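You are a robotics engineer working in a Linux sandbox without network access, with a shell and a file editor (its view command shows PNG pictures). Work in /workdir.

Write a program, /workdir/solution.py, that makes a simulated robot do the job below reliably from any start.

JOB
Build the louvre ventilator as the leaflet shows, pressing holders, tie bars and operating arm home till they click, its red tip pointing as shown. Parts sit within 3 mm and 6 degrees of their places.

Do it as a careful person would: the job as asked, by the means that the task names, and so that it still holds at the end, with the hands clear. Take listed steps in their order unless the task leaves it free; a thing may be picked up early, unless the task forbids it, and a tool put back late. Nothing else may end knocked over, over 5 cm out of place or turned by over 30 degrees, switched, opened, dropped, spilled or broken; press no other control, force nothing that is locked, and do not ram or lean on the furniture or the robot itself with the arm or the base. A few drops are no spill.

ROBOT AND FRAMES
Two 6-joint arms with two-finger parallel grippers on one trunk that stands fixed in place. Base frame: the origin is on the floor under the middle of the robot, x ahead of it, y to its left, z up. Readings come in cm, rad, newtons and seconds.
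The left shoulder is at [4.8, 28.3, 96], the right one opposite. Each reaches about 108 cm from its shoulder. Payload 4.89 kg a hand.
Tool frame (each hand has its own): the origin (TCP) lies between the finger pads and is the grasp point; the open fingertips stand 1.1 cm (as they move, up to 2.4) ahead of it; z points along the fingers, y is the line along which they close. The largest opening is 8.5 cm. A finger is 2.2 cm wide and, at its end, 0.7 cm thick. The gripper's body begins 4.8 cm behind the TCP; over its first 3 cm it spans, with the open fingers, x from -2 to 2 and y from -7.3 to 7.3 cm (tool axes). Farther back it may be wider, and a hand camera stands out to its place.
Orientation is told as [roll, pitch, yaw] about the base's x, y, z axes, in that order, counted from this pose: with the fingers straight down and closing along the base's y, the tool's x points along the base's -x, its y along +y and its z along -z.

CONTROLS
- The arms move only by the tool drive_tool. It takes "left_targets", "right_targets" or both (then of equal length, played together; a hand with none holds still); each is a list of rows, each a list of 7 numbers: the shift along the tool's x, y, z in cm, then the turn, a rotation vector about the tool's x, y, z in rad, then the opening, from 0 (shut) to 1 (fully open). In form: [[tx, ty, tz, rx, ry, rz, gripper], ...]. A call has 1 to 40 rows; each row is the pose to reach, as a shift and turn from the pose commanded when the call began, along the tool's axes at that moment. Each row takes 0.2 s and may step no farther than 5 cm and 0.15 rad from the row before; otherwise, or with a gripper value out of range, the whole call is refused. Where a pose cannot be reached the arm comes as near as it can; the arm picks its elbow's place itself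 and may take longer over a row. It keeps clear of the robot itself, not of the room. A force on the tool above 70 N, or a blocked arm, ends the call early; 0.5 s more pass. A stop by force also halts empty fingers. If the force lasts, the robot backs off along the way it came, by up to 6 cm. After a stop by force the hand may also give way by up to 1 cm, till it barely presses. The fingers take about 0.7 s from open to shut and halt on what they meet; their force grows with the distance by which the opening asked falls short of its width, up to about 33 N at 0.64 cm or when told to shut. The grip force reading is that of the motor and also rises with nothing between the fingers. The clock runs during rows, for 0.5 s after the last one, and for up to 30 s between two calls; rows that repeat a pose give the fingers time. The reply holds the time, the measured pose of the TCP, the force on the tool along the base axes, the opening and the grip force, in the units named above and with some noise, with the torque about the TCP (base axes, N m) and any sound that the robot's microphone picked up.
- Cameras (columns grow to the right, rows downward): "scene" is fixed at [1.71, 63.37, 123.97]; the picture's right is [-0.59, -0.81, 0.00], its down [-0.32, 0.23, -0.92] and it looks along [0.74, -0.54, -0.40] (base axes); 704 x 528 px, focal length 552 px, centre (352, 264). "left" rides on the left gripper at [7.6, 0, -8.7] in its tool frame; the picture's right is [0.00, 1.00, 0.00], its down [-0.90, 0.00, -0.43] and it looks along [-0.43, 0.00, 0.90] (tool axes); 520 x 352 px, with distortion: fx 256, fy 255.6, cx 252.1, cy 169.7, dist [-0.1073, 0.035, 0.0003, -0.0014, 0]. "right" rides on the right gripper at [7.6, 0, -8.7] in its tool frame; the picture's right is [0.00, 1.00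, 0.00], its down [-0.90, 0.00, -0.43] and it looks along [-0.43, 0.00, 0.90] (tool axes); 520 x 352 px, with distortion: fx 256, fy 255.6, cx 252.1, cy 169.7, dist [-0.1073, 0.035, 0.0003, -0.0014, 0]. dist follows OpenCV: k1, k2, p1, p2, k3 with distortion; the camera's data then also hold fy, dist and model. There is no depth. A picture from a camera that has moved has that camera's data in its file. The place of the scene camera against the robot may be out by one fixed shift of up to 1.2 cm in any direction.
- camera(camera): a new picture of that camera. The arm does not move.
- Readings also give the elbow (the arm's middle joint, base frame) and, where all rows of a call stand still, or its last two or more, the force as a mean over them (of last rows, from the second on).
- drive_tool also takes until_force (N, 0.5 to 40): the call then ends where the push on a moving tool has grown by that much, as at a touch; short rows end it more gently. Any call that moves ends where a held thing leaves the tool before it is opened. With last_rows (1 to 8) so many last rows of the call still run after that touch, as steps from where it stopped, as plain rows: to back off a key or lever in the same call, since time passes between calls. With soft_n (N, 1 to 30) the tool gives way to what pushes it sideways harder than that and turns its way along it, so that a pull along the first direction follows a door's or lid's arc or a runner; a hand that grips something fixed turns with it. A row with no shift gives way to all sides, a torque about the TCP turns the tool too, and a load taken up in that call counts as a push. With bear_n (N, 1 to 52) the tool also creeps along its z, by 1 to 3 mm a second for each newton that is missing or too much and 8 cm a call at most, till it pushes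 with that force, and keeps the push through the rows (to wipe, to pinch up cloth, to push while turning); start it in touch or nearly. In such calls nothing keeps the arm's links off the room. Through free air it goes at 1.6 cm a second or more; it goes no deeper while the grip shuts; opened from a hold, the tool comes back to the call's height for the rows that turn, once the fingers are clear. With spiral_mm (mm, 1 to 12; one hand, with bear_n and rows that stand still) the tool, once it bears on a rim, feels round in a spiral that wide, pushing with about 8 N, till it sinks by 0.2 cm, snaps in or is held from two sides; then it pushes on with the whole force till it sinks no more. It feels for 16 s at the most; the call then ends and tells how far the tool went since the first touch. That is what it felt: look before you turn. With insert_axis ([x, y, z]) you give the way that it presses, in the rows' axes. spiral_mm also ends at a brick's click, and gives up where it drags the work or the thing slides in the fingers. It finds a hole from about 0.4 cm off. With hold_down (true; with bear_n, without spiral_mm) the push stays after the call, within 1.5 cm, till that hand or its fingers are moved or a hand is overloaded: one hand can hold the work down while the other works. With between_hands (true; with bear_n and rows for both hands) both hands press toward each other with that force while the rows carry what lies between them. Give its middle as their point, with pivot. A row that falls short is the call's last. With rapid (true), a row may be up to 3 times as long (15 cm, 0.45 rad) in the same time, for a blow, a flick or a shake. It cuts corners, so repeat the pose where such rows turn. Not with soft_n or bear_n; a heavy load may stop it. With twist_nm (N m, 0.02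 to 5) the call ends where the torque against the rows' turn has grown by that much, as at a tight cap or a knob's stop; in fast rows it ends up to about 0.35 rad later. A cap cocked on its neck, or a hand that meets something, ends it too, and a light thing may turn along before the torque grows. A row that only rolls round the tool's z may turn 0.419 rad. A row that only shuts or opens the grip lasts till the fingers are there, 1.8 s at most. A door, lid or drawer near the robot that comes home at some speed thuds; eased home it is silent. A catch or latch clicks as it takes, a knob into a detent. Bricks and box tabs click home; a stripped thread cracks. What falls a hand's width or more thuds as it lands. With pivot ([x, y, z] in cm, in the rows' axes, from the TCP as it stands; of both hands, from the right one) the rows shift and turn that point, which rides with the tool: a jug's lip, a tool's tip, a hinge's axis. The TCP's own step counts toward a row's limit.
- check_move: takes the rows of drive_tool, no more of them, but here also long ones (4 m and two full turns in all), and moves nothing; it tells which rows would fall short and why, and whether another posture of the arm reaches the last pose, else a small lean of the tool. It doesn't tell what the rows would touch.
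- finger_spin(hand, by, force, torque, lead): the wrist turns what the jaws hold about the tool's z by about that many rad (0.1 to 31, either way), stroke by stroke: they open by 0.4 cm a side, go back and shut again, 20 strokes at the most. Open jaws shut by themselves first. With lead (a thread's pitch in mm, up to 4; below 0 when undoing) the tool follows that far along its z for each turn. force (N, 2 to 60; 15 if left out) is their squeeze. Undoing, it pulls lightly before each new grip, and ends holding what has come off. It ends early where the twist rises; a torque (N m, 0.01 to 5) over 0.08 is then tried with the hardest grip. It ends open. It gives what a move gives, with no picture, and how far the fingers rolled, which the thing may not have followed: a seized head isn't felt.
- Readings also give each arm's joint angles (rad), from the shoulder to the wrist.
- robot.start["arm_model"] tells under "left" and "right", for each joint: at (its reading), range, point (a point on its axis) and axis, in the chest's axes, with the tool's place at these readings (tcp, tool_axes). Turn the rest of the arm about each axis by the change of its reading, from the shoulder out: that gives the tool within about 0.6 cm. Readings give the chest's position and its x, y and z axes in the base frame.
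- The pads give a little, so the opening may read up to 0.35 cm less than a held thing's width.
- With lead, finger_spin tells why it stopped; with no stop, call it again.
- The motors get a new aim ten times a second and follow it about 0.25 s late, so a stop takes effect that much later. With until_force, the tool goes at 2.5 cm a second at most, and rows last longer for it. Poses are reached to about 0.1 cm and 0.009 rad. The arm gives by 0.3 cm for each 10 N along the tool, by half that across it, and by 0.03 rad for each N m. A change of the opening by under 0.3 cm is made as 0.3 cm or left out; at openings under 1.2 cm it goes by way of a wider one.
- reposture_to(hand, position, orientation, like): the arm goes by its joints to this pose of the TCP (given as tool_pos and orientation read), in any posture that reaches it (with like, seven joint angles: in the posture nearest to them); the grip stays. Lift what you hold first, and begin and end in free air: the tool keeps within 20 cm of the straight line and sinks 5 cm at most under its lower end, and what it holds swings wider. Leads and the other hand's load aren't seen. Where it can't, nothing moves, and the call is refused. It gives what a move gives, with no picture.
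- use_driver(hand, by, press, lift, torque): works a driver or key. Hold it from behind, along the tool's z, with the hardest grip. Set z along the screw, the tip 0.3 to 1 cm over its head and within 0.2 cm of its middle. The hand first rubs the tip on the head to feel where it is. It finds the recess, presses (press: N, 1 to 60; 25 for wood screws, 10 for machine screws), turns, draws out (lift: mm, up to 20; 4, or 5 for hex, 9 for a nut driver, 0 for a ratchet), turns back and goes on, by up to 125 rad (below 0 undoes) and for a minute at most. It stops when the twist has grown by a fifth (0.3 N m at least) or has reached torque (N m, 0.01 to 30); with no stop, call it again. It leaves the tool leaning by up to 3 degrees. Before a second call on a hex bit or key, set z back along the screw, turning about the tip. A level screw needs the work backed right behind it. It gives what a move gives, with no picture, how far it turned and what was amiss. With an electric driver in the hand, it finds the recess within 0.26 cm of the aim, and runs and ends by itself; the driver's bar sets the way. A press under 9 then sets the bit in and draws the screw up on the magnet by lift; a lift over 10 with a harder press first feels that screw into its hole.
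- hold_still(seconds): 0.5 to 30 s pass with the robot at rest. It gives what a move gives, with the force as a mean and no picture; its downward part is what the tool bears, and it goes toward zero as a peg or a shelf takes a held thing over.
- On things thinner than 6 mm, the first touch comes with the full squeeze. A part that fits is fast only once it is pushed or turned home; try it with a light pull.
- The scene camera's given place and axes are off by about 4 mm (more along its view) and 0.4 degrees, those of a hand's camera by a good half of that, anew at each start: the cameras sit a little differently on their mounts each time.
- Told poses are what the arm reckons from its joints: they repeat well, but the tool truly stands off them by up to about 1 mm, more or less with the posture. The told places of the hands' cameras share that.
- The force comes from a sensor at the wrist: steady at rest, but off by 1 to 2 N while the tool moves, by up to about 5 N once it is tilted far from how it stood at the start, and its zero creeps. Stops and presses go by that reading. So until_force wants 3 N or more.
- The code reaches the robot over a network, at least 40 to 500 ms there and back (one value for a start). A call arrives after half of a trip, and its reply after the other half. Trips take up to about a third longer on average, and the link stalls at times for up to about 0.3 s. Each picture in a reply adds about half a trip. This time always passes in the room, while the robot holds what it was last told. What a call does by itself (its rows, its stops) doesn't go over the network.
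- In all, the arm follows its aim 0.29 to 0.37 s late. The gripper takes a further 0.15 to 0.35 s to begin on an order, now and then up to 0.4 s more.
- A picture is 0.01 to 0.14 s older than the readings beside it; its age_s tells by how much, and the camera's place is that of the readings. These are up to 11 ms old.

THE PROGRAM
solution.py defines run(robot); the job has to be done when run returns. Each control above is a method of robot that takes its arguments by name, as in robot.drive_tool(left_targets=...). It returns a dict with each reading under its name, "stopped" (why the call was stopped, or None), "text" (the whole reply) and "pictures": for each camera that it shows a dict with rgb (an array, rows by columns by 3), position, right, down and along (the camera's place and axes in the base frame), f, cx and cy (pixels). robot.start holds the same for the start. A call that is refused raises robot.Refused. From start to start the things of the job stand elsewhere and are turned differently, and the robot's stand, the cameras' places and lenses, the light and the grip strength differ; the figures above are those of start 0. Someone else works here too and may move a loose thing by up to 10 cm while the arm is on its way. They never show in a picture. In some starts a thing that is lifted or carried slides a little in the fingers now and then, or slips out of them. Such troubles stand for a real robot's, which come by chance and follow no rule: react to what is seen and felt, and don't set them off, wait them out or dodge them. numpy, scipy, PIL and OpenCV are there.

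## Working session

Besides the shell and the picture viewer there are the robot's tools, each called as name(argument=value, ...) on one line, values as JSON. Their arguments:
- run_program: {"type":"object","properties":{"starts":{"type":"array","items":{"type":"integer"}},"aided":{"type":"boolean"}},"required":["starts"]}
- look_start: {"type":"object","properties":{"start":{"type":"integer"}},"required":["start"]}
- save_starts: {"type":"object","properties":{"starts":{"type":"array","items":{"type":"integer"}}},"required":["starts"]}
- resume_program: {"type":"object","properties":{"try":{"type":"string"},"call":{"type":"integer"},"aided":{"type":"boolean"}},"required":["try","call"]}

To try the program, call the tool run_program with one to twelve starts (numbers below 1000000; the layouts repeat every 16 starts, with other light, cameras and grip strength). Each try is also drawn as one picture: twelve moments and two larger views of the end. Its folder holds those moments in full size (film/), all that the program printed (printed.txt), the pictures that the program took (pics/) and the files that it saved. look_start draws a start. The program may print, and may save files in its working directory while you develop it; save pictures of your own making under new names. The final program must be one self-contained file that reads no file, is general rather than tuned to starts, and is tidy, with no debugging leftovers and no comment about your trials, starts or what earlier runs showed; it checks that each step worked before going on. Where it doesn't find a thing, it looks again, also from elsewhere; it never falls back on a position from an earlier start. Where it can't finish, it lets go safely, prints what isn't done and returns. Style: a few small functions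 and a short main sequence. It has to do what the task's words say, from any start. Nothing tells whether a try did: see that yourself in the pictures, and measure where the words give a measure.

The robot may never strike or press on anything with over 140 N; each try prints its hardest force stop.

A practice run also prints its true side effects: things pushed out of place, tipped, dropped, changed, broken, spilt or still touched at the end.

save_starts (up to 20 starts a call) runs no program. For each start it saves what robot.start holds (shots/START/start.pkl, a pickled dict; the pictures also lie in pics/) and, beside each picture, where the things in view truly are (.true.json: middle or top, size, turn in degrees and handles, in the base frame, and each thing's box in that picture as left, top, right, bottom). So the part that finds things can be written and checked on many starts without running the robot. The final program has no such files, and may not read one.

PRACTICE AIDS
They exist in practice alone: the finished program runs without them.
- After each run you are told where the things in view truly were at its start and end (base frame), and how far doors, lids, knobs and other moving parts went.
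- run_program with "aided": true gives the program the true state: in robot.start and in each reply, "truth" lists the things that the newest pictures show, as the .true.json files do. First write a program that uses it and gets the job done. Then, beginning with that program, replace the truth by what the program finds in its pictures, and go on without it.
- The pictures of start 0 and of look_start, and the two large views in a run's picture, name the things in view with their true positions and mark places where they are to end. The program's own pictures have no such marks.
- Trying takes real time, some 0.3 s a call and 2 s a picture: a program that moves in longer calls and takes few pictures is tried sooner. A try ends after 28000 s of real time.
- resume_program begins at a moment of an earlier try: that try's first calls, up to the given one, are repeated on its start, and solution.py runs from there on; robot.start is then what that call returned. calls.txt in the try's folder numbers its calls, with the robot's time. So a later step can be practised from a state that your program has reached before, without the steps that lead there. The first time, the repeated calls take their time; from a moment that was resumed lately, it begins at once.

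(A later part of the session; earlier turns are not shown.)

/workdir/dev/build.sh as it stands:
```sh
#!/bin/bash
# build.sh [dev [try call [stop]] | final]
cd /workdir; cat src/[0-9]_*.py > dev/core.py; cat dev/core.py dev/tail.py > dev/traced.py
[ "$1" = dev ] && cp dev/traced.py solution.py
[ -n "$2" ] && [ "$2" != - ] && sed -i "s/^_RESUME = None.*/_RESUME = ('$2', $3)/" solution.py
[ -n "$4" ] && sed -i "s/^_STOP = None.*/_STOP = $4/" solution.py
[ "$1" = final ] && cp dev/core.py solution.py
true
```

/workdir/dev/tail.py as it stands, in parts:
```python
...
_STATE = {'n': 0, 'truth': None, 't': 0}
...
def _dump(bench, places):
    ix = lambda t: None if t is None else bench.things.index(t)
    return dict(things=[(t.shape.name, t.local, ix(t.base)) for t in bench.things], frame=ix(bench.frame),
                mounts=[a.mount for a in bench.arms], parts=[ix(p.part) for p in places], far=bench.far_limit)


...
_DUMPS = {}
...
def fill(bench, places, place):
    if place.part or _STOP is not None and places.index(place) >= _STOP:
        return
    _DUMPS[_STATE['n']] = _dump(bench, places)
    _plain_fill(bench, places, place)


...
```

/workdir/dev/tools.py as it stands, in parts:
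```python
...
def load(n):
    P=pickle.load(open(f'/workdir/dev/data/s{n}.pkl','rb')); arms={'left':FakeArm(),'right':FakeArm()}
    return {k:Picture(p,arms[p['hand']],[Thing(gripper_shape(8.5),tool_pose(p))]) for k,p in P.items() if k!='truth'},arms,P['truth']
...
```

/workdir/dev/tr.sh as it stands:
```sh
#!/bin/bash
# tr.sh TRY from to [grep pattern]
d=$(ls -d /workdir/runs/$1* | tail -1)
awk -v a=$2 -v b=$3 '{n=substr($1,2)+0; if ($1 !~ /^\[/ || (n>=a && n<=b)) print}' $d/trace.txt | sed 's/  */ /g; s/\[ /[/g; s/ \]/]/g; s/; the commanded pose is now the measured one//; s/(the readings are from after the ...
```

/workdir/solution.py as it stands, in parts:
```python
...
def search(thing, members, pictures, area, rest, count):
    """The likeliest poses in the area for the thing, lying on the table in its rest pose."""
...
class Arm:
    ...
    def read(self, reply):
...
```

```bash
cd /workdir && dev/tr.sh 021_start5 444 457 "drive|fit slat" 160; echo; dev/tr.sh 021_start8 410 430 "drive|fit slat" 160; echo; dev/tr.sh 021_start14 413 428 "drive|fit slat" 160
```

```text
[445] fit slat p2/2 n88 s0.74 w0.61 [77.08 -6.65 86.9 0.11 -0.19 -0.24] d [-0.01 0.04 -0.04 -0. -0.08 0.02] ERR [-0.04 0.04 -0.1] 0
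[445] fit slat p2/2 n88 s0.74 w0.61 [77.08 -6.65 86.9 0.11 -0.2 -0.25] d [-0.01 0.04 -0.04 -0. -0.09 0.02] ERR [-0.04 0.04 -0.1] 0
[446] drive l [76.92 -6.69 92.28 0.14 -10.2 0.17] miss [-0.06 0.04 0.09] F [0.3 -0.5 -1.] [0.06 0.05 0.02] w 0.41 
[447] drive l [77.02 -6.79 91.62 -0.27 -10.71 -0.23] miss [0.04 -0.06 0.08] F [0.6 -0.4 2.5] [0.1 -0.36 0.06] w 0.41 
[448] drive l [76.97 -6.74 91.54 0.2 -10.31 0.17] miss [-0.01 -0.01 0.] F [0.2 -1.4 2.7] [0.11 -0.37 -0.01] w 0.41 
[449] drive l [76.97 -6.7 91.06 -0.07 -10.03 0.23] miss [-0.01 0.03 -0.03] F [0.2 -1. 2.6] [0.18 -0.38 0.02] w 0.41 
[450] drive l [76.99 -6.72 90.93 -0.04 -9.97 -0.23] miss [0.01 0.01 0.04] F [-0.1 -0.9 2.5] [0.19 -0.44 0.09] w 0.41 
[451] drive l [76.96 -6.77 90.63 0.09 -10.08 -0.11] miss [-0.02 -0.04 -0.01] F [-0.3 -0.2 2.2] [0.14 -0.42 0.07] w 0.41 
[452] drive l [76.91 -6.73 90.29 -0.02 -9.97 -0.11] miss [-0.07 0. 0.] F [-0.5 -0.4 2.1] [0.08 -0.4 0.05] w 0.41 
[453] drive l [76.95 -6.73 89.07 0.16 -10.03 0.29] miss [-0.03 0. -0.02] F [-0.9 -0.6 2.8] [0.08 -0.36 0.01] w 0.41 
[454] drive l [77. -6.72 87.7 -0.31 -10.31 -0.11] miss [0.02 0.01 0.01] F [-0.8 0. 2.5] [0.1 -0.38 0.07] w 0.41 
[455] drive l [76.97 -6.72 86.2 0.09 -9.91 -0.11] miss [-0.01 0.01 -0.09] F [-0.8 -0.6 1.7] [0.1 -0.29 0.04] w 0.41 
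[456] drive l [77.1 -6.66 85.59 -0.05 -9.57 0.4] miss [0.12 0.07 0.7] F [3.7 -1.7 12.1] [0.1 0.25 0.] w 0.41 
[457] drive l [76.93 -6.72 92.2 0.18 -9.57 0.4] miss [-0.17 -0.06 -0.79] F [0.1 -1.2 -1.8] [0.17 0.01 0.02] w 0.41 

[410] drive l [77.06 5.02 93.61 -0. 0.74 0.11] miss [-0.01 0.03 0.05] F [0.4 0.5 -1.7] [-0.09 0.06 -0.01] w 0.39 
[412] fit slat p2/2 n85 s0.81 w0.77 [76.97 5.01 86.98 -0. 0.15 0.12] d [0. -0.01 -0.07 0. -0.08 0.01] ERR [-0.02 0.01 -0.02] 0
[412] fit slat p2/2 n85 s0.81 w0.77 [76.97 5.01 86.98 -0. 0.13 0.12] d [0. -0.01 -0.07 0. -0.1 0.01] ERR [-0.02 0.01 -0.02] 0
[413] drive l [77.07 4.99 92.14 0.11 0.23 0.06] miss [0.01 -0.01 0.01] F [0. 0.2 -0.4] [-0.05 -0.05 0.] w 0.39 
[414] drive l [77.11 5.01 91.58 0. 0.11 0.] miss [0.05 0.01 0.1] F [0.4 -0.1 2.9] [-0.03 -0.39 -0.03] w 0.39 
[415] drive l [77.06 5.01 91.47 -0. 0.23 0.06] miss [-0. 0.01 -0.01] F [0.4 -0.2 2.6] [0.02 -0.35 0.01] w 0.39 
[416] drive l [77.03 4.97 91.02 -0. 0.92 0.11] miss [-0.03 -0.03 -0.01] F [0.8 0.1 2.4] [-0.01 -0.31 0.] w 0.39 
[417] drive l [77.12 4.99 90.85 -0. 0.92 0.11] miss [0.06 -0.01 0.02] F [0.3 0.2 2.6] [-0.01 -0.42 0.02] w 0.39 
[418] drive l [77.07 5.01 90.53 -0.12 0.17 0.4] miss [0.01 0.01 -0.05] F [-0.2 0.3 3.] [-0.04 -0.42 0.] w 0.39 
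[419] drive l [77.02 5. 90.25 0.23 0.57 -0.] miss [-0.04 -0. 0.02] F [0.2 0.1 2.7] [0.02 -0.39 0.04] w 0.39 
[420] drive l [77.11 5.03 89.04 -0.17 0.97 -0.06] miss [0.05 0.03 0.01] F [-1.3 -0.3 2.8] [0.02 -0.41 0.] w 0.39 
[421] drive l [77.05 5.03 87.65 -0. 0.4 0.29] miss [-0.01 0.03 0.02] F [1.4 -0.4 3.4] [-0.04 -0.36 -0.03] w 0.39 
[422] drive l [77.04 4.98 86.15 -0.01 1.2 0.29] miss [-0.02 -0.02 -0.08] F [0.6 0.4 0.3] [-0.05 0.02 -0.02] w 0.39 
[423] drive l [77.03 4.99 84.73 -0.06 0.63 -0.] miss [-0.03 -0.01 -0.1] F [1.1 -0.2 0.5] [-0.05 0.07 -0.01] w 0.39 
[424] drive l [77.11 5.02 84.21 -0.06 0.92 -0.] miss [0.05 0.02 0.48] F [1.4 0.4 9.5] [-0.04 0.33 -0.02] w 0.39 
[425] drive l [77.1 4.99 83.64 0.23 0.63 0.17] miss [0.04 -0.01 0.21] F [1.4 1.5 13.2] [-0.02 0.4 -0.04] w 0.39 
[426] drive l [77.1 4.99 83.63 0.23 0.63 0.17] miss [0. 0. -0.01] F [0.6 0.3 0.4] [-0.05 0.09 -0.01] w 1.09 
[427] drive l [76.92 5. 89.3 -0.12 0.23 0.23] miss [-0.18 0.01 -0.67] F [0.2 0.4 -0.2] [-0.06 0.02 -0.01] w 1.09 
[428] drive l [76.93 5. 89.29 -0.12 0.23 0.23] miss [0.01 0. -0.01] F [0.3 0.1 -0.1] [-0.02 0.04 -0.02] w 8.53 
[430] fit slat p2/2 n89 s0.48 w0.22 [77.02 4.99 76.43 0. -0.08 0.12] d [0.04 -0.01 -0.17 0. -0.08 0.] ERR [-0.18 -0.01 -0.77] 18

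[413] drive l [77.19 4.91 93.61 0.11 0. 0.11] miss [0.01 -0.01 0.] F [-0.3 0.2 -1.3] [-0.04 -0.03 0.] w 0.40 
[415] fit slat p2/2 n86 s0.66 w0.55 [77.2 4.91 86.96 0.11 -0.01 -179.83] d [0.03 -0.01 -0.04 0. -0.12 0.05] ERR [-0.01 0. -0.04] 0
[415] fit slat p2/2 n86 s0.66 w0.55 [77.2 4.91 86.96 0.11 -0.05 -179.83] d [0.03 -0.01 -0.04 0. -0.17 0.06] ERR [-0.01 0. -0.04] 0
[416] drive l [77.18 4.94 92.22 -0.17 -0.23 0.11] miss [0.01 -0. 0.07] F [-0.4 0.3 1.] [-0.04 -0.21 0.02] w 0.40 
[417] drive l [77.24 4.92 91.77 -0.23 -1.03 0.11] miss [0.07 -0.02 0.27] F [-0.2 -0.1 5.] [0.03 -0.64 0.03] w 0.40 
[418] drive l [77.16 4.95 91.44 0.11 0.29 0.11] miss [-0.01 0.01 -0.06] F [0.5 -0.1 4.2] [-0.02 -0.51 -0.01] w 0.40 
[419] drive l [77.13 4.92 91. 0.11 -0.11 0.11] miss [-0.04 -0.02 -0.05] F [0.2 0.3 4.3] [0.02 -0.55 0.02] w 0.40 
[420] drive l [77.18 4.92 90.83 0.11 -0.11 0.11] miss [0.01 -0.02 -0.02] F [0.2 -0.1 4.2] [0.04 -0.58 0.02] w 0.40 
[421] drive l [77.17 4.97 90.66 0. 0.11 0.] miss [-0. 0.03 0.06] F [0. -0.5 4.3] [0.03 -0.64 -0.01] w 0.40 
[422] drive l [77.19 4.99 90.24 -0.29 -0. 0.11] miss [0.02 0.05 -0.01] F [-0.1 0.1 4.3] [-0.05 -0.58 -0.02] w 0.40 
[423] drive l [77.12 4.9 89.06 0.17 0.11 0.11] miss [-0.05 -0.04 0.01] F [-1.6 0.9 4.3] [-0.02 -0.68 0.] w 0.40 
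[424] drive l [77.12 4.97 87.66 0.11 0.11 0.11] miss [-0.05 0.03 0.01] F [-0.4 0. 5.] [-0.03 -0.62 -0.01] w 0.40 
[425] drive l [77.08 4.95 85.94 -0.23 1.2 0.] miss [-0.09 0.01 -0.31] F [-0.1 1.1 -0.6] [0.01 0. -0.04] w 0.40 
[426] drive l [77.18 4.91 85.17 0.11 0.17 0.29] miss [0.01 -0.03 0.32] F [-1.4 0.9 6.3] [0.13 0.33 0.] w 0.40 
[427] drive l [77.31 4.94 84.18 -0.11 0.11 0.17] miss [0.14 -0. 0.43] F [0.1 1.3 13.9] [-0.02 0.43 -0.03] w 0.40 
[428] drive l [77.1 4.95 91.92 -0.11 -0.4 0.29] miss [-0.21 0.01 -0.76] F [0.3 0.3 -1.6] [-0.04 0.05 -0.01] w 0.40 
```

```bash
cd /workdir && for s in 5 14; do grep FILLED runs/021_start$s/trace.txt | sed 's/  */ /g' | cut -c1-100; grep -m3 "fit frame" runs/021_start$s/trace.txt | tail -1 | sed 's/  */ /g' | cut -c1-140; done;  dev/tr.sh 021_start4 268 290 . 170
```

```text
[69] FILLED holder 1 [88.37 13.35 74.6 -0. 0.73 0.05] t 176
[98] FILLED holder 2 [88.4 6.68 74.6 -0. 0.52 0.05] t 241
[127] FILLED holder 3 [88.43 -0.02 74.6 0.03 0.41 0.05] t 299
[157] FILLED holder 4 [88.42 -6.68 74.6 0.03 0.26 0.05] t 358
[185] FILLED holder 5 [ 88.39 -13.39 74.6 0.03 -0.03 0.05] t 412
[215] FILLED holder 6 [65.86 13.35 74.6 0.09 -0.16 0.05] t 477
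[242] FILLED holder 7 [65.83 6.69 74.6 -0.1 -0.52 0.05] t 533
[269] FILLED holder 8 [65.84 -0.02 74.6 0.07 -0.14 0.05] t 588
[296] FILLED holder 9 [65.81 -6.72 74.6 -0.01 -0.24 0.05] t 643
[324] FILLED holder 10 [ 65.78 -13.39 74.6 -0.03 -0.47 0.05] t 700
[358] FILLED slat 1 [77.15 13.34 76.51 0. -0.2 0.09] t 769
[394] FILLED slat 2 [77.09 6.62 76.51 0. -0.06 0. ] t 844
[429] FILLED slat 3 [77.1 -0.07 76.54 0. -0.13 0.07] t 918
[18] fit frame p8/8 n6790 s0.51 w0.48 [ 76.85 6.59 74. 0. 0. 179.9 ] d [-0.1 -0.16 0. 0. 0. 0.68] 
[69] FILLED holder 1 [88.27 18.28 74.6 -0.04 0.36 0.22] t 156
[100] FILLED holder 2 [88.34 11.61 74.6 -0.06 0.11 -0. ] t 214
[130] FILLED holder 3 [88.27 4.96 74.6 -0.07 0.07 -0. ] t 272
[157] FILLED holder 4 [88.25 -1.76 74.6 -0.01 0.08 -0. ] t 318
[186] FILLED holder 5 [88.24 -8.47 74.6 0.04 0.08 -0. ] t 364
[216] FILLED holder 6 [65.77 18.39 74.6 -0.04 -0.2 -0. ] t 420
[243] FILLED holder 7 [65.75 11.72 74.6 0.1 -0.45 -0. ] t 469
[274] FILLED holder 8 [65.76 5.01 74.6 0.26 -0.2 -0. ] t 521
[301] FILLED holder 9 [65.79 -1.7 74.6 0.06 -0.5 0.18] t 568
[329] FILLED holder 10 [65.82 -8.39 74.6 -0.05 -0.16 0.18] t 615
[364] FILLED slat 1 [ 77.21 18.29 76.55 -0. 0.04 -179.82] t 674
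[399] FILLED slat 2 [ 77.08 11.58 76.56 -0. 0.04 -179.75] t 735
[18] fit frame p8/8 n6803 s0.49 w0.47 [ 76.87 11.72 74. 0. 0. -179.95] d [-0.08 0.07 0. 0. 0. 0.84] 
[268] fit frame p1/1 n1564 s0.64 w0.61 [77.02 -4.96 73.99 0.05 -0.01 0.01] d [0.01 0.01 -0.01 0.05 -0.01 0.12] 
[268] fit holder p2/2 n219 s0.70 w0.64 [65.7 -4.95 74.6 0.21 -0.36 -0.11] d [-0. 0. 0. 0.21 -0.08 0.] ERR [-0.03 0.03 -0.] 0
[268] is_seated True 0.0s
[268] FILLED holder 8 [65.7 -4.95 74.6 0.21 -0.36 -0.11] t 558
[268] choose ('right', array([90.54, -32.79, 74.5 , 0. , 0. , 5.19]), 'hold', array([0. , 0. , 8.9, 0. , -28. , 0.]), 0.0) 0.0s
[269] drive r [90.46 -32.94 89.66 2.4 -27.8 4.7] miss [-0.08 -0.15 0.01] F [-0.6 -0.4 1.5] [0.07 0.02 0.05] w 8.51 
[270] fit block p1/1 n265 s0.74 w0.72 [80.31 -31.45 74. 0. 0. 5.42] d [-0.07 -0.04 0. 0. 0. 0.23] 
[270] fit holder p1/1 n139 s0.76 w0.65 [90.47 -32.8 74.5 0. 0. 5.39] d [-0.01 -0.01 0. 0. 0. -0.02] ERR [-0.03 0. 0.] 0
[271] drive r [90.41 -32.8 89.68 2.49 -27.68 5.73] miss [-0.06 -0. 0.02] F [-0.4 -0.9 0.7] [0.14 0. 0.07] w 2.47 
[272] drive r [90.55 -32.76 83.95 2.67 -28.29 5.61] miss [0.08 0.04 0.05] F [-0.5 -0.8 1.5] [0.14 0.03 0.07] w 2.47 
[273] drive r [90.5 -32.82 83.4 2.47 -27.68 5.33] miss [0.03 -0.02 0.] F [-0.4 -1.1 1.6] [0.15 0.06 0.09] w 2.47 
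[274] drive r [90.5 -32.83 83.35 2.41 -27.68 5.21] miss [0. -0.01 -0.05] F [-0.2 -0.7 1.3] [0.1 0.07 0.08] w 1.37 
[275] drive r [90.5 -32.84 95.85 2.61 -27.38 5.1] miss [-0.03 0.01 0.] F [-0.9 -0.5 0.6] [0.08 -0.06 0.04] w 1.37 
[275] take 0.1s
[276] drive r [65.75 -11.66 95.81 -0.22 -28.19 0.11] miss [0.07 -0.01 -0.09] F [-0.9 -1.3 1.4] [0.2 -0.02 0.12] w 1.37 
[277] fit frame p1/1 n1381 s0.70 w0.69 [77.04 -4.94 74. 0. 0. -0.11] d [0.03 0.03 0. 0. 0. 0.] 
[277] fit frame p1/1 n1381 s0.71 w0.70 [77.03 -4.95 74. 0. 0. -0.02] d [0.03 0.03 0. 0. 0. 0.09] 
[278] drive l [58.24 7.67 99.75 -34.58 -13.52 -68.81] miss [0.04 0.01 -0.05] F [0.6 -0.1 -0.1] [-0.02 0.07 -0.1] w 8.51 
[278] watcher True 0.1s
[279] drive r [65.66 -11.58 86.62 -0.11 -27.79 0.] miss [-0.05 0.04 0.02] F [-0.8 -0.6 1.2] [0.09 -0.03 0.08] w 1.37 
[280] fit frame p1/1 n824 s0.66 w0.65 [77.05 -4.98 74. 0. 0. -0.11] d [0.01 -0.04 0. 0. 0. 0.] 
[280] fit frame p1/1 n824 s0.67 w0.66 [77.05 -4.98 74. 0. 0. -0.04] d [0.01 -0.03 0. 0. 0. 0.07] 
[281] fit frame p1/1 n1443 s0.67 w0.65 [77.02 -4.93 74. 0.04 -0.01 0.04] d [-0.03 0.05 -0. 0.04 -0.01 0.15] 
[281] fit holder p2/2 n211 s0.67 w0.59 [65.62 -11.59 77.99 -0.1 0.05 -0.05] d [-0.01 0.01 0.27 0. 0.05 -0.] ERR [-0.07 0.02 0.19] 0
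[281] fit holder p2/2 n211 s0.67 w0.56 [65.67 -11.59 77.92 -0.1 0.26 -0.05] d [0.04 0.01 0.2 0. 0.26 -0.] ERR [-0.01 0.02 0.12] 0
[281] measure_hold 0.2737939044519895 0.1s
[282] drive r [65.72 -11.74 85.83 0.14 -28.42 -0.17] miss [-0. -0.07 0.] F [-0.4 -1. 1.4] [0.16 0.07 0.11] w 1.37 
[282] line_up 1.1s
[283] drive r [65.73 -11.63 85.17 -0.31 -27.79 -0.4] miss [0.01 0.04 -0.01] F [-1.8 -0.8 3.] [0.09 0.14 0.09] w 1.37 
[284] drive r [65.64 -11.68 84.74 -0.11 -28.42 -0.] miss [-0.08 -0.01 0.21] F [-2.3 -2.5 6.3] [-0.02 0.15 0.08] w 1.37 
[285] drive r [65.75 -11.65 85.37 0.11 -28.53 -0.11] miss [0.11 0.03 -0.27] F [-0.6 -1.1 0.7] [0.18 -0.02 0.09] w 1.37 
[286] drive r [65.76 -11.66 85.18 -0.06 -27.79 0.11] miss [-0.06 0.01 0.] F [-0.6 -0.6 1.4] [0.1 0.04 0.07] w 1.37 
[287] drive r [65.82 -11.7 85.17 -0.42 -28.3 -0.29] miss [-0. -0.03 -0.01] F [-0.3 -0.3 1.2] [0.07 0.05 0.05] w 1.37 
[288] drive r [65.79 -11.68 84.79 0. -28.19 0.] miss [-0.03 -0.01 0.26] F [-1.8 -1.8 5.5] [0.02 0.17 0.07] w 1.37 
[289] drive r [65.81 -11.69 85.47 0.17 -28.3 -0.11] miss [0.02 -0.01 -0.22] F [-0.6 -0.3 1.1] [0.06 0.01 0.04] w 1.37 
[290] drive r [65.65 -11.6 85.17 -0.11 -27.73 -0.] miss [0.03 0.07 -0.01] F [-0.4 -1. 1.4] [0.17 0.04 0.1] w 1.37 
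```

```bash
cd /workdir && cat > dev/held.py <<'EOF'
"""held.py TRY from to name: tool pose, force and the true place of the nearest thing of that name"""
import pickle,sys,glob,numpy as np,re
np.set_printoptions(precision=2,suppress=True,linewidth=200)
f=glob.glob(f'/workdir/runs/{sys.argv[1]}*')[-1]
s,rec=pickle.load(open(f+'/record.pkl','rb'))
m=re.search(r"^_RESUME = \('.*', (\d+)\)",open(f+'/solution.py').read(),re.M); off=int(m.group(1)) if m else 0
for k,(n,kw,r) in enumerate(rec):
    c=k+1+off
    if int(sys.argv[2])<=c<=int(sys.argv[3]) and n=='drive_tool':
        h='left' if 'left_targets' in kw else 'right'; p=np.array(r[h+'_tool_pos'])
        T=sorted([t for t in r.get('truth') or [] if sys.argv[4] in t['name']],key=lambda t:np.linalg.norm(t['centre']-p))[:int((sys.argv+[1])[5])]
        print(c,h[0],p,'F',np.round(r[h+'_force'],1),np.round(r[h+'_moment'],2),*[f"| {t['centre']} t{t['tilt']} {t['foot_top_z'][0]}" for t in T],'snap' if 'snap' in r['text'] else '')
EOF
python3 dev/held.py 021_start4 282 300 holder; python3 dev/held.py 021_start4 253 263 holder;  dev/tr.sh 021_start14 408 416 "fit frame" 160; dev/tr.sh 021_start14 41 330 "fit holder p2" 160 | awk 'NR%3!=2' | sed 's/.*ERR//' | tr '\n' ' '
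```

```text
282 r [ 65.72 -11.74  85.83] F [-0.4 -1.   1.4] [0.16 0.07 0.11] | [65.8, -11.7, 82.2] t2 76.7 
283 r [ 65.73 -11.63  85.17] F [-1.8 -0.8  3. ] [0.09 0.14 0.09] | [65.8, -11.6, 81.6] t1 76.1 
284 r [ 65.64 -11.68  84.74] F [-2.3 -2.5  6.3] [-0.02  0.15  0.08] | [65.7, -11.7, 81.2] t1 75.7 
285 r [ 65.75 -11.65  85.37] F [-0.6 -1.1  0.7] [ 0.18 -0.02  0.09] | [65.8, -11.6, 81.8] t1 76.3 
286 r [ 65.76 -11.66  85.18] F [-0.6 -0.6  1.4] [0.1  0.04 0.07] | [65.8, -11.6, 81.6] t0 76.1 
287 r [ 65.82 -11.7   85.17] F [-0.3 -0.3  1.2] [0.07 0.05 0.05] | [65.9, -11.7, 81.6] t1 76.1 
288 r [ 65.79 -11.68  84.79] F [-1.8 -1.8  5.5] [0.02 0.17 0.07] | [65.8, -11.7, 81.2] t0 75.7 
289 r [ 65.81 -11.69  85.47] F [-0.6 -0.3  1.1] [0.06 0.01 0.04] | [65.8, -11.7, 81.9] t0 76.4 
290 r [ 65.65 -11.6   85.17] F [-0.4 -1.   1.4] [0.17 0.04 0.1 ] | [65.6, -11.6, 81.6] t1 76.1 
291 r [ 65.66 -11.74  84.76] F [0.3 0.  6.3] [0.13 0.05 0.07] | [65.7, -11.7, 81.2] t0 75.7 
292 r [ 65.67 -11.7   85.46] F [-0.8 -0.4  1.1] [ 0.08 -0.02  0.05] | [65.7, -11.7, 81.9] t0 76.4 
293 r [ 65.72 -11.62  85.18] F [-0.4 -0.6  1.5] [0.11 0.06 0.07] | [65.7, -11.6, 81.6] t0 76.1 
294 r [ 65.73 -11.59  84.76] F [-0.8 -2.9  6.8] [-0.21  0.01  0.05] | [65.7, -11.6, 81.2] t0 75.7 
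295 r [ 65.67 -11.53  85.41] F [-0.7 -0.8  0.8] [ 0.14 -0.02  0.08] | [65.7, -11.5, 81.9] t0 76.4 
296 r [ 65.79 -11.79  85.21] F [-0.3 -0.1  1.3] [0.04 0.07 0.03] | [65.8, -11.8, 81.7] t1 76.2 
297 r [ 65.73 -11.72  84.75] F [-1.4 -0.6  6.6] [0.14 0.09 0.09] | [65.7, -11.7, 81.2] t0 75.7 
298 r [ 65.7  -11.77  85.35] F [-0.8 -0.6  0.5] [ 0.1  -0.05  0.06] | [65.7, -11.8, 81.8] t0 76.3 
299 r [ 65.77 -11.59  85.26] F [-0.5 -0.8  0.7] [0.13 0.   0.1 ] | [65.8, -11.6, 81.7] t0 76.2 
300 r [ 65.79 -11.62  84.74] F [-2.1 -2.6  7.3] [-0.1   0.17  0.07] | [65.8, -11.6, 81.2] t0 75.7 
254 r [65.63 -5.03 86.05] F [-0.7 -0.4  1.4] [0.07 0.03 0.07] | [65.6, -5.0, 82.6] t2 77.1 
255 r [65.67 -4.91 85.44] F [-0.6 -0.9  1.5] [0.16 0.04 0.1 ] | [65.7, -4.9, 82.0] t1 76.5 
256 r [65.64 -4.98 84.8 ] F [-0.9 -1.1  2.2] [0.09 0.07 0.08] | [65.6, -5.0, 81.4] t1 75.8 
257 r [65.66 -5.08 84.65] F [-3.6 -1.   8.2] [0.1  0.25 0.1 ] | [65.6, -5.0, 81.2] t1 75.7 
258 r [65.68 -5.02 84.22] F [-2.9 -2.1  5.3] [-0.03  0.12  0.06] | [65.6, -5.0, 80.8] t1 75.3 
259 r [65.68 -4.98 84.13] F [-2.9 -3.1 11.5] [-0.14  0.21  0.07] | [65.6, -5.0, 80.7] t1 75.2 
260 r [65.69 -4.99 84.05] F [-3.5 -3.8 17.1] [-0.13  0.22  0.08] | [65.6, -5.0, 80.6] t1 75.1 
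261 r [65.69 -4.99 83.71] F [-1.9 -2.4 17.7] [-0.04  0.08  0.08] | [65.7, -5.0, 80.3] t1 74.8 
262 r [65.71 -5.   83.52] F [-0.6 -2.7 20.3] [-0.07  0.15  0.01] | [65.7, -5.0, 80.1] t0 74.6 snap
263 r [65.72 -5.01 83.52] F [ 1.6 -1.3  2.7] [ 0.04 -0.14  0.05] | [65.7, -5.0, 80.1] t0 74.6 
[410] fit frame p1/1 n975 s0.64 w0.63 [77.15 4.92 74. 0. 0. 0.18] d [-0.02 0.02 0. 0. 0. -0.] 
[410] fit frame p1/1 n975 s0.68 w0.64 [77.18 4.94 74. 0. 0. 0.01] d [0.01 0.03 0. 0. 0. -0.17] 
[414] fit frame p1/1 n964 s0.67 w0.65 [77.19 4.95 74. 0. 0. 0.01] d [0.01 0.01 0. 0. 0. -0.] 
[414] fit frame p1/1 n964 s0.67 w0.65 [77.19 4.95 74. 0. 0. 0.01] d [0.01 0.01 0. 0. 0. 0.] 
[415] fit frame p1/1 n949 s0.55 w0.53 [77.19 4.95 73.98 -0.02 0.01 0.07] d [0.01 -0. -0.02 -0.02 0.01 0.06] 
 [-0.08 -0.03 0.06] 0  [-0.1 -0.11 -0.] 0  [-0. -0.06 0.08] 1  [-0.05 -0.09 -0.] 0  [-0.09 -0.02 0.08] 0  [-0.12 -0.03 -0.] 0  [-0.07 0.02 0.07] 1  [-0.14 -0.06 -0.] 0  [-0.05 0.05 -0.01] 1  [-0.15 -0.07 -0.] 0  [-0.04 0.04 -0.01] 0  [-0.05 -0. -0.] 0  [-0.06 0.03 0.04] 0  [-0.09 0.01 -0.] 0  [-0.11 -0.01 0.11] 1  [-0.16 -0.02 -0.] 1  [-0.1 0.05 0.18] 0  [-0.15 -0.01 -0.] 1  [-0.08 0.04 0.08] 0  [-0.1 0.02 -0.] 0 
```

```bash
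cd /workdir && python3 - <<'EOF'
import pickle,numpy as np
np.set_printoptions(precision=2,suppress=True,linewidth=200)
import sys; sys.path.insert(0,'dev')
for run,call,y in (('021_start14',415,5),('021_start2',344,13.4),('021_start5',445,-6.7),('021_start8',412,5),('021_start14',380,11.6),('021_start5',410,0),('021_start8',377,11.7)):
    s,rec=pickle.load(open(f'/workdir/runs/{run}/record.pkl','rb'))
    T=rec[call-1][2]['truth']
    print(run,call,[(t['name'][-4:],t['centre'],t['tilt']) for t in T if abs(t['centre'][1]-y)<1 and t['centre'][0]<90])
    st=pickle.load(open(f'/workdir/runs/{run}/states.pkl','rb')); d=st[max(k for k in st if k<call)]
    for n,L,b in d['things']:
        if n=='holder' and b==d['frame']:
            W=d['things'][d['frame']][1]@L
            if abs(W[1,3]-y)<1: print('    model local base',L[0,3].round(2),'mid',(L@(0,0,5.5,1))[0].round(2),'pin',(L@(0,0,10.4,1))[0].round(2))
EOF
for s in 2 5 8 14; do echo $s; dev/tr.sh 021_start$s 41 500 "fit frame" 200 | awk '{print $1, $7}' | tr -d '[' | awk 'NR%9==0 {printf "%s%s ", $1,$2}'; echo; done
```

```text
021_start14 415 [('slat', [77.2, 4.9, 90.8], 0), ('lder', [88.4, 5.0, 80.1], 2), ('lder', [65.9, 5.0, 80.1], 1)]
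    model local base 11.3 mid 11.31 pin 11.31
    model local base -11.3 mid -11.32 pin -11.34
021_start2 344 [('slat', [77.1, 13.4, 90.8], 0), ('lder', [88.2, 13.4, 80.1], 1), ('lder', [65.6, 13.4, 80.1], 1)]
    model local base -11.3 mid -11.31 pin -11.31
    model local base 11.3 mid 11.33 pin 11.35
021_start5 445 [('slat', [77.1, -6.7, 90.8], 0), ('lder', [88.1, -6.7, 80.1], 2), ('lder', [65.7, -6.7, 80.1], 0)]
    model local base 11.3 mid 11.32 pin 11.35
    model local base -11.3 mid -11.32 pin -11.34
021_start8 412 [('slat', [77.0, 5.0, 90.8], 0), ('lder', [88.2, 5.0, 80.1], 1), ('lder', [65.7, 5.0, 80.1], 1)]
    model local base 11.3 mid 11.3 pin 11.31
    model local base -11.3 mid -11.33 pin -11.36
021_start14 380 [('slat', [77.2, 11.6, 90.8], 0), ('lder', [88.5, 11.7, 80.1], 0), ('lder', [65.9, 11.7, 80.1], 0)]
    model local base 11.3 mid 11.31 pin 11.32
    model local base -11.3 mid -11.34 pin -11.38
021_start5 410 [('slat', [77.1, 0.0, 90.8], 0), ('lder', [88.3, 0.0, 80.1], 0), ('lder', [65.7, 0.0, 80.1], 0)]
    model local base 11.3 mid 11.34 pin 11.38
    model local base -11.3 mid -11.31 pin -11.32
021_start8 377 [('slat', [77.0, 11.7, 90.8], 0), ('lder', [88.4, 11.7, 80.1], 0), ('lder', [65.7, 11.7, 80.1], 1)]
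    model local base 11.3 mid 11.34 pin 11.37
    model local base -11.3 mid -11.35 pin -11.4
2
80]w0.69 109]w0.75 139]w0.64 166]w0.66 197]w0.68 240]w0.76 267]w0.71 302]w0.63 339]w0.68 
5
79]w0.67 107]w0.73 139]w0.62 170]w0.67 200]w0.71 241]w0.73 268]w0.70 296]w0.70 334]w0.69 370]w0.69 409]w0.71 444]w0.66 
8
82]w0.73 110]w0.74 140]w0.67 168]w0.70 201]w0.75 242]w0.75 270]w0.73 298]w0.74 337]w0.72 372]w0.71 411]w0.65 
14
81]w0.67 110]w0.61 142]w0.57 169]w0.63 201]w0.67 242]w0.58 273]w0.55 301]w0.63 338]w0.61 375]w0.68 414]w0.65 
```

```bash
cd /workdir && cat > dev/moves.py <<'EOF'
"""moves.py TRY [min]: true moves of things that are not near a hand's grip (aided tries)"""
import pickle,sys,glob,numpy as np,re
f=glob.glob(f'/workdir/runs/{sys.argv[1]}')[-1]; least=float((sys.argv+[0.15])[2])
s,rec=pickle.load(open(f+'/record.pkl','rb'))
m=re.search(r"^_RESUME = \('.*', (\d+)\)",open(f+'/solution.py').read(),re.M); off=int(m.group(1)) if m else 0
known=[]
for k,(n,kw,r) in enumerate(rec):
    if not r.get('truth') or n!='drive_tool': continue
    h='left' if 'left_targets' in kw else 'right'
    grips=[np.array(r[a+'_tool_pos']) for a in ('left','right') if r[a+'_gripper_width']<1.8 and r[a+'_gripper_width']>.2]
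    for t in r['truth']:
        c=np.array(t['centre'])
        if c[2]>81.5 and 'bar' not in t['name'] or any(np.linalg.norm((g-c)[:2])<1.2 for g in grips): continue
        near=[e for e in known if e[0]==t['name'] and np.linalg.norm(e[1]-c)<1.5]
        if not near: known.append([t['name'],c,t['tilt']]); continue
        e=near[0]
        if np.linalg.norm(e[1]-c)>least or abs(e[2]-t['tilt'])>=2:
            print(k+1+off,t['name'][-6:],e[1].tolist(),e[2],'->',t['centre'],t['tilt'],'|',h[0],np.round(r[h+'_tool_pos'],1).tolist(),round(r[h+'_gripper_width'],1),'snap' if 'snap' in r['text'] else '')
            e[1],e[2]=c,t['tilt']
EOF
python3 dev/moves.py 021_start5 | awk '$1<446' | head -30; echo; python3 dev/moves.py 021_start14 | awk '$1<416'| head -30
```

```text
317 holder [88.3, -6.7, 80.1] 0 -> [88.2, -6.7, 80.1] 2 | r [65.8, -13.4, 83.9] 1.4 

267 holder [88.4, 5.0, 80.1] 0 -> [88.3, 5.0, 80.1] 2 | r [65.7, 5.1, 83.9] 1.4 
297 holder [88.4, 18.4, 80.1] 0 -> [88.6, 18.4, 80.1] 0 | r [65.8, -1.7, 83.6] 2.1 
319 holder [88.4, -1.7, 80.1] 0 -> [88.6, -1.7, 80.1] 0 | r [65.8, -8.4, 84.2] 1.4 
```

```bash
cd /workdir && cat > dev/series.py <<'EOF'
"""series.py TRY from to x y: run-length list of the true place of the holder near x y"""
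import pickle,sys,glob,numpy as np,re
f=glob.glob(f'/workdir/runs/{sys.argv[1]}')[-1]
s,rec=pickle.load(open(f+'/record.pkl','rb'))
m=re.search(r"^_RESUME = \('.*', (\d+)\)",open(f+'/solution.py').read(),re.M); off=int(m.group(1)) if m else 0
for xy in sys.argv[4:]:
  last=None; out=[]; x,y=map(float,xy.split(','))
  for k,(n,kw,r) in enumerate(rec):
    if int(sys.argv[2])<=k+1+off<=int(sys.argv[3]):
        for t in r.get('truth') or []:
            if 'holder' in t['name'] and np.hypot(t['centre'][0]-x,t['centre'][1]-y)<1.2 and t['centre'][2]<80.4:
                v=(t['centre'][0],t['centre'][1],t['tilt'])
                if v!=last: out.append(f'{k+1+off}:{v[0]},{v[1]},t{v[2]}'); last=v
  print(xy,' '.join(out))
EOF
python3 dev/series.py 021_start14 100 415 88.3,5 88.3,11.7 88.3,18.4 88.3,-1.7 65.7,5;  python3 dev/series.py 021_start5 100 445 88.3,-6.7 88.3,0 88.3,6.7 88.3,13.4 88.3,-13.4; python3 dev/series.py 021_start2 50 345 88.3,13.4 65.7,13.4; python3 dev/held.py 021_start14 260 270 holder;python3 dev/held.py 021_start5 312 319 holder
```

```text
88.3,5 124:88.4,5.0,t0 175:88.5,5.0,t0 267:88.3,5.0,t2 318:88.4,5.0,t2
88.3,11.7 100:88.4,11.7,t0 262:88.5,11.7,t0
88.3,18.4 100:88.4,18.4,t0 175:88.5,18.4,t0 297:88.6,18.4,t0
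88.3,-1.7 151:88.4,-1.7,t0 259:88.5,-1.7,t0 319:88.6,-1.7,t0
65.7,5 268:65.9,5.0,t1
88.3,-6.7 151:88.3,-6.7,t0 152:88.4,-6.7,t0 153:88.3,-6.7,t0 174:88.4,-6.7,t0 317:88.2,-6.7,t2 319:88.1,-6.7,t2
88.3,0 121:88.4,0.0,t0 319:88.3,0.0,t0
88.3,6.7 100:88.4,6.7,t1 140:88.4,6.7,t0 319:88.3,6.7,t0
88.3,13.4 100:88.4,13.4,t1 308:88.4,13.4,t0 353:88.3,13.4,t0
88.3,-13.4 179:88.3,-13.4,t0
88.3,13.4 64:88.3,13.4,t0 65:88.4,13.4,t0 116:88.3,13.4,t0 118:88.4,13.4,t0 122:88.3,13.4,t0 143:88.4,13.4,t0 235:88.2,13.4,t2 252:88.2,13.4,t1
65.7,13.4 205:65.7,13.4,t0 294:65.6,13.4,t1
260 r [65.61  5.01 85.53] F [ 1.2 -1.6 -2.4] [ 0.22 -0.06  0.15] | [65.8, 5.0, 82.1] t1 76.6 
261 r [65.69  5.08 85.45] F [ 0.6 -1.9 -1.8] [ 0.23 -0.09  0.18] | [65.9, 5.0, 82.0] t1 76.5 
262 r [65.66  5.04 84.75] F [-0.6  0.1 -0.6] [0.19 0.1  0.12] | [65.8, 5.0, 81.3] t1 75.8 
263 r [65.66  5.   84.61] F [-1.5  0.   4.9] [0.26 0.22 0.13] | [65.8, 5.0, 81.2] t1 75.7 
264 r [65.73  5.04 84.11] F [-2.  -1.5  4. ] [0.33 0.17 0.23] | [65.9, 5.0, 80.7] t1 75.2 
265 r [65.64  5.03 84.08] F [-2.4 -2.2  7.8] [0.18 0.14 0.17] | [65.8, 5.0, 80.7] t1 75.1 
266 r [65.74  5.07 83.99] F [-2.6 -1.8 13.7] [0.16 0.26 0.14] | [65.9, 5.0, 80.6] t1 75.1 
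267 r [65.72  5.07 83.88] F [-2.6 -1.6 17. ] [0.18 0.24 0.14] | [65.9, 5.0, 80.5] t1 74.9 
268 r [65.73  5.06 83.51] F [ 1.  -1.  16.6] [0.13 0.3  0.18] | [65.9, 5.0, 80.1] t1 74.6 snap
269 r [65.73  5.04 83.51] F [ 2.9  0.5 -0.1] [0.31 0.03 0.18] | [65.9, 5.0, 80.1] t1 74.6 
270 r [65.65  4.96 83.41] F [ 1.3 -1.6 -1.5] [ 0.22 -0.01  0.17] | [65.9, 5.0, 80.1] t1 74.6 
312 r [ 65.75 -13.38  85.28] F [-1.2 -0.3  1.1] [ 0.06 -0.05  0.01] | [65.7, -13.4, 81.9] t2 76.4 
313 r [ 65.72 -13.4   84.75] F [-1.4 -0.3  1.9] [ 0.04 -0.05  0.01] | [65.6, -13.4, 81.4] t2 75.8 
314 r [ 65.74 -13.44  84.54] F [-1.5 -1.3  8.1] [-0.05 -0.03  0.01] | [65.6, -13.4, 81.2] t1 75.7 
315 r [ 65.74 -13.4   84.11] F [-1.8 -0.2  6. ] [ 0.03 -0.07  0.02] | [65.6, -13.4, 80.7] t1 75.2 
316 r [ 65.75 -13.38  84.01] F [-2.8 -0.6 12.4] [-0.08  0.05 -0.01] | [65.6, -13.4, 80.6] t1 75.1 
317 r [ 65.77 -13.39  83.92] F [-2.  -2.3 17.3] [-0.2  -0.01 -0.02] | [65.6, -13.4, 80.6] t1 75.0 
318 r [ 65.77 -13.39  83.49] F [-1.4 -2.8 17.7] [-0.2   0.03 -0.01] | [65.6, -13.4, 80.1] t1 74.6 snap
319 r [ 65.75 -13.36  83.49] F [ 0.  -1.3 -0.4] [-0.14 -0.09 -0.04] | [65.6, -13.4, 80.1] t1 74.6 
```

```bash
cd /workdir && dev/build.sh dev - 0 0 && grep -n "^_STOP\|^_RESUME" solution.py && python3 - <<'EOF'
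p='/workdir/dev/tail.py'; s=open(p).read()
s=s.replace("""    if place.part or _STOP is not None and places.index(place) >= _STOP:
        return
    _DUMPS[_STATE['n']] = _dump(bench, places)
""","""    if not place.part:
        _DUMPS[_STATE['n']] = _dump(bench, places)
    if place.part or _STOP is not None and places.index(place) >= _STOP:
        return
""")
open(p,'w').write(s)
EOF
dev/build.sh dev - 0 0
```

```text
1298:_RESUME = None  # RESUME
1299:_STOP = 0
```

run_program(starts=[0,11,12], aided=true)

```text
start 0: the program ran to its end; ended at 98 s after 41 calls; force stops 0; side effects: none; picture: runs/022_start0/film.png
truly, at the start (base frame, cm): frosted slat middle [73.7, 53.0, 78.6], turned -98.0 degrees; frosted slat middle [73.1, 49.1, 78.6], turned -98.0 degrees; frosted slat middle [72.5, 45.1, 78.6], turned -98.0 degrees; frosted slat middle [71.9, 41.2, 78.6], turned -98.0 degrees; frosted slat middle [71.3, 37.2, 78.6], turned -98.0 degrees; blade holder middle [65.7, -13.3, 80.0], turned -103.0 degrees; blade holder middle [64.6, -17.8, 80.0], turned -103.0 degrees; blade holder middle [70.5, -14.5, 80.0], turned -103.0 degrees; blade holder middle [69.5, -18.9, 80.0], turned -103.0 degrees; blade holder middle [75.4, -15.6, 80.0], turned -103.0 degrees; blade holder middle [74.3, -20.1, 80.0], turned -103.0 degrees; blade holder middle [80.3, -16.7, 80.0], turned -103.0 degrees; blade holder middle [79.2, -21.2, 80.0], turned -103.0 degrees; blade holder middle [85.1, -17.9, 80.0], turned -103.0 degrees; blade holder middle [84.1, -22.4, 80.0], turned -103.0 degrees; tie bar middle [77.5, -27.0, 74.5], turned 0.0 degrees
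truly, at the end (base frame, cm): frosted slat middle [73.7, 53.0, 78.6], turned -98.0 degrees; frosted slat middle [73.1, 49.1, 78.6], turned -98.0 degrees; frosted slat middle [72.5, 45.1, 78.6], turned -98.0 degrees; frosted slat middle [71.9, 41.2, 78.6], turned -98.0 degrees; frosted slat middle [71.3, 37.2, 78.6], turned -98.0 degrees; blade holder middle [65.7, -13.3, 80.0], turned -103.0 degrees; blade holder middle [64.6, -17.8, 80.0], turned -103.0 degrees; blade holder middle [70.5, -14.5, 80.0], turned -103.0 degrees; blade holder middle [69.5, -18.9, 80.0], turned -103.0 degrees; blade holder middle [75.4, -15.6, 80.0], turned -103.0 degrees; blade holder middle [74.3, -20.1, 80.0], turned -103.0 degrees; blade holder middle [80.3, -16.7, 80.0], turned -103.0 degrees; blade holder middle [79.2, -21.2, 80.0], turned -103.0 degrees; blade holder middle [85.1, -17.9, 80.0], turned -103.0 degrees; blade holder middle [84.1, -22.4, 80.0], turned -103.0 degrees; tie bar middle [77.5, -27.0, 74.5], turned 0.0 degrees
calls 41 t 98 real 70 cpu 17

start 11: the program ran to its end; ended at 103 s after 42 calls; force stops 0; side effects: none; picture: runs/022_start11/film.png
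truly, at the start (base frame, cm): frosted slat middle [78.6, 40.3, 78.6], turned -76.0 degrees; frosted slat middle [79.5, 36.4, 78.6], turned -76.0 degrees; frosted slat middle [80.4, 32.5, 78.6], turned -76.0 degrees; frosted slat middle [81.4, 28.6, 78.6], turned -76.0 degrees; frosted slat middle [82.3, 24.7, 78.6], turned -76.0 degrees; blade holder middle [75.9, -29.5, 80.0], turned -93.0 degrees; blade holder middle [75.7, -34.1, 80.0], turned -93.0 degrees; blade holder middle [80.9, -29.8, 80.0], turned -93.0 degrees; blade holder middle [80.7, -34.4, 80.0], turned -93.0 degrees; blade holder middle [85.9, -30.0, 80.0], turned -93.0 degrees; blade holder middle [85.7, -34.6, 80.0], turned -93.0 degrees; blade holder middle [90.9, -30.3, 80.0], turned -93.0 degrees; blade holder middle [90.7, -34.9, 80.0], turned -93.0 degrees; blade holder middle [95.9, -30.5, 80.0], turned -93.0 degrees; blade holder middle [95.7, -35.1, 80.0], turned -93.0 degrees; tie bar middle [94.9, -42.1, 74.5], turned 4.0 degrees
truly, at the end (base frame, cm): frosted slat middle [78.6, 40.3, 78.6], turned -76.0 degrees; frosted slat middle [79.5, 36.4, 78.6], turned -76.0 degrees; frosted slat middle [80.4, 32.5, 78.6], turned -76.0 degrees; frosted slat middle [81.4, 28.6, 78.6], turned -76.0 degrees; frosted slat middle [82.3, 24.7, 78.6], turned -76.0 degrees; blade holder middle [75.9, -29.5, 80.0], turned -93.0 degrees; blade holder middle [75.7, -34.1, 80.0], turned -93.0 degrees; blade holder middle [80.9, -29.8, 80.0], turned -93.0 degrees; blade holder middle [80.7, -34.4, 80.0], turned -93.0 degrees; blade holder middle [85.9, -30.0, 80.0], turned -93.0 degrees; blade holder middle [85.7, -34.6, 80.0], turned -93.0 degrees; blade holder middle [90.9, -30.3, 80.0], turned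 -93.0 degrees; blade holder middle [90.7, -34.9, 80.0], turned -93.0 degrees; blade holder middle [95.9, -30.5, 80.0], turned -93.0 degrees; blade holder middle [95.7, -35.1, 80.0], turned -93.0 degrees; tie bar middle [94.9, -42.1, 74.5], turned 4.0 degrees
calls 42 t 103 real 69 cpu 16

start 12: the program ran to its end; ended at 102 s after 42 calls; force stops 0; side effects: none; picture: runs/022_start12/film.png
truly, at the start (base frame, cm): frosted slat middle [81.7, 46.1, 78.6], turned -78.0 degrees; frosted slat middle [82.5, 42.2, 78.6], turned -78.0 degrees; frosted slat middle [83.4, 38.3, 78.6], turned -78.0 degrees; frosted slat middle [84.2, 34.4, 78.6], turned -78.0 degrees; frosted slat middle [85.1, 30.5, 78.6], turned -78.0 degrees; blade holder middle [70.5, -17.8, 80.0], turned -90.0 degrees; blade holder middle [70.4, -22.4, 80.0], turned -90.0 degrees; blade holder middle [75.5, -17.9, 80.0], turned -90.0 degrees; blade holder middle [75.4, -22.5, 80.0], turned -90.0 degrees; blade holder middle [80.5, -17.9, 80.0], turned -90.0 degrees; blade holder middle [80.4, -22.5, 80.0], turned -90.0 degrees; blade holder middle [85.5, -17.9, 80.0], turned -90.0 degrees; blade holder middle [85.4, -22.5, 80.0], turned -90.0 degrees; blade holder middle [90.5, -17.9, 80.0], turned -90.0 degrees; blade holder middle [90.4, -22.5, 80.0], turned -90.0 degrees; tie bar middle [91.6, -30.4, 74.5], turned -169.0 degrees
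truly, at the end (base frame, cm): frosted slat middle [81.7, 46.1, 78.6], turned -78.0 degrees; frosted slat middle [82.5, 42.2, 78.6], turned -78.0 degrees; frosted slat middle [83.4, 38.3, 78.6], turned -78.0 degrees; frosted slat middle [84.2, 34.4, 78.6], turned -78.0 degrees; frosted slat middle [85.1, 30.5, 78.6], turned -78.0 degrees; blade holder middle [70.5, -17.8, 80.0], turned -90.0 degrees; blade holder middle [70.4, -22.4, 80.0], turned -90.0 degrees; blade holder middle [75.5, -17.9, 80.0], turned -90.0 degrees; blade holder middle [75.4, -22.5, 80.0], turned -90.0 degrees; blade holder middle [80.5, -17.9, 80.0], turned -90.0 degrees; blade holder middle [80.4, -22.5, 80.0], turned -90.0 degrees; blade holder middle [85.5, -17.9, 80.0], turned -90.0 degrees; blade holder middle [85.4, -22.5, 80.0], turned -90.0 degrees; blade holder middle [90.5, -17.9, 80.0], turned -90.0 degrees; blade holder middle [90.4, -22.5, 80.0], turned -90.0 degrees; tie bar middle [91.6, -30.4, 74.5], turned -169.0 degrees
calls 42 t 102 real 73 cpu 17
```

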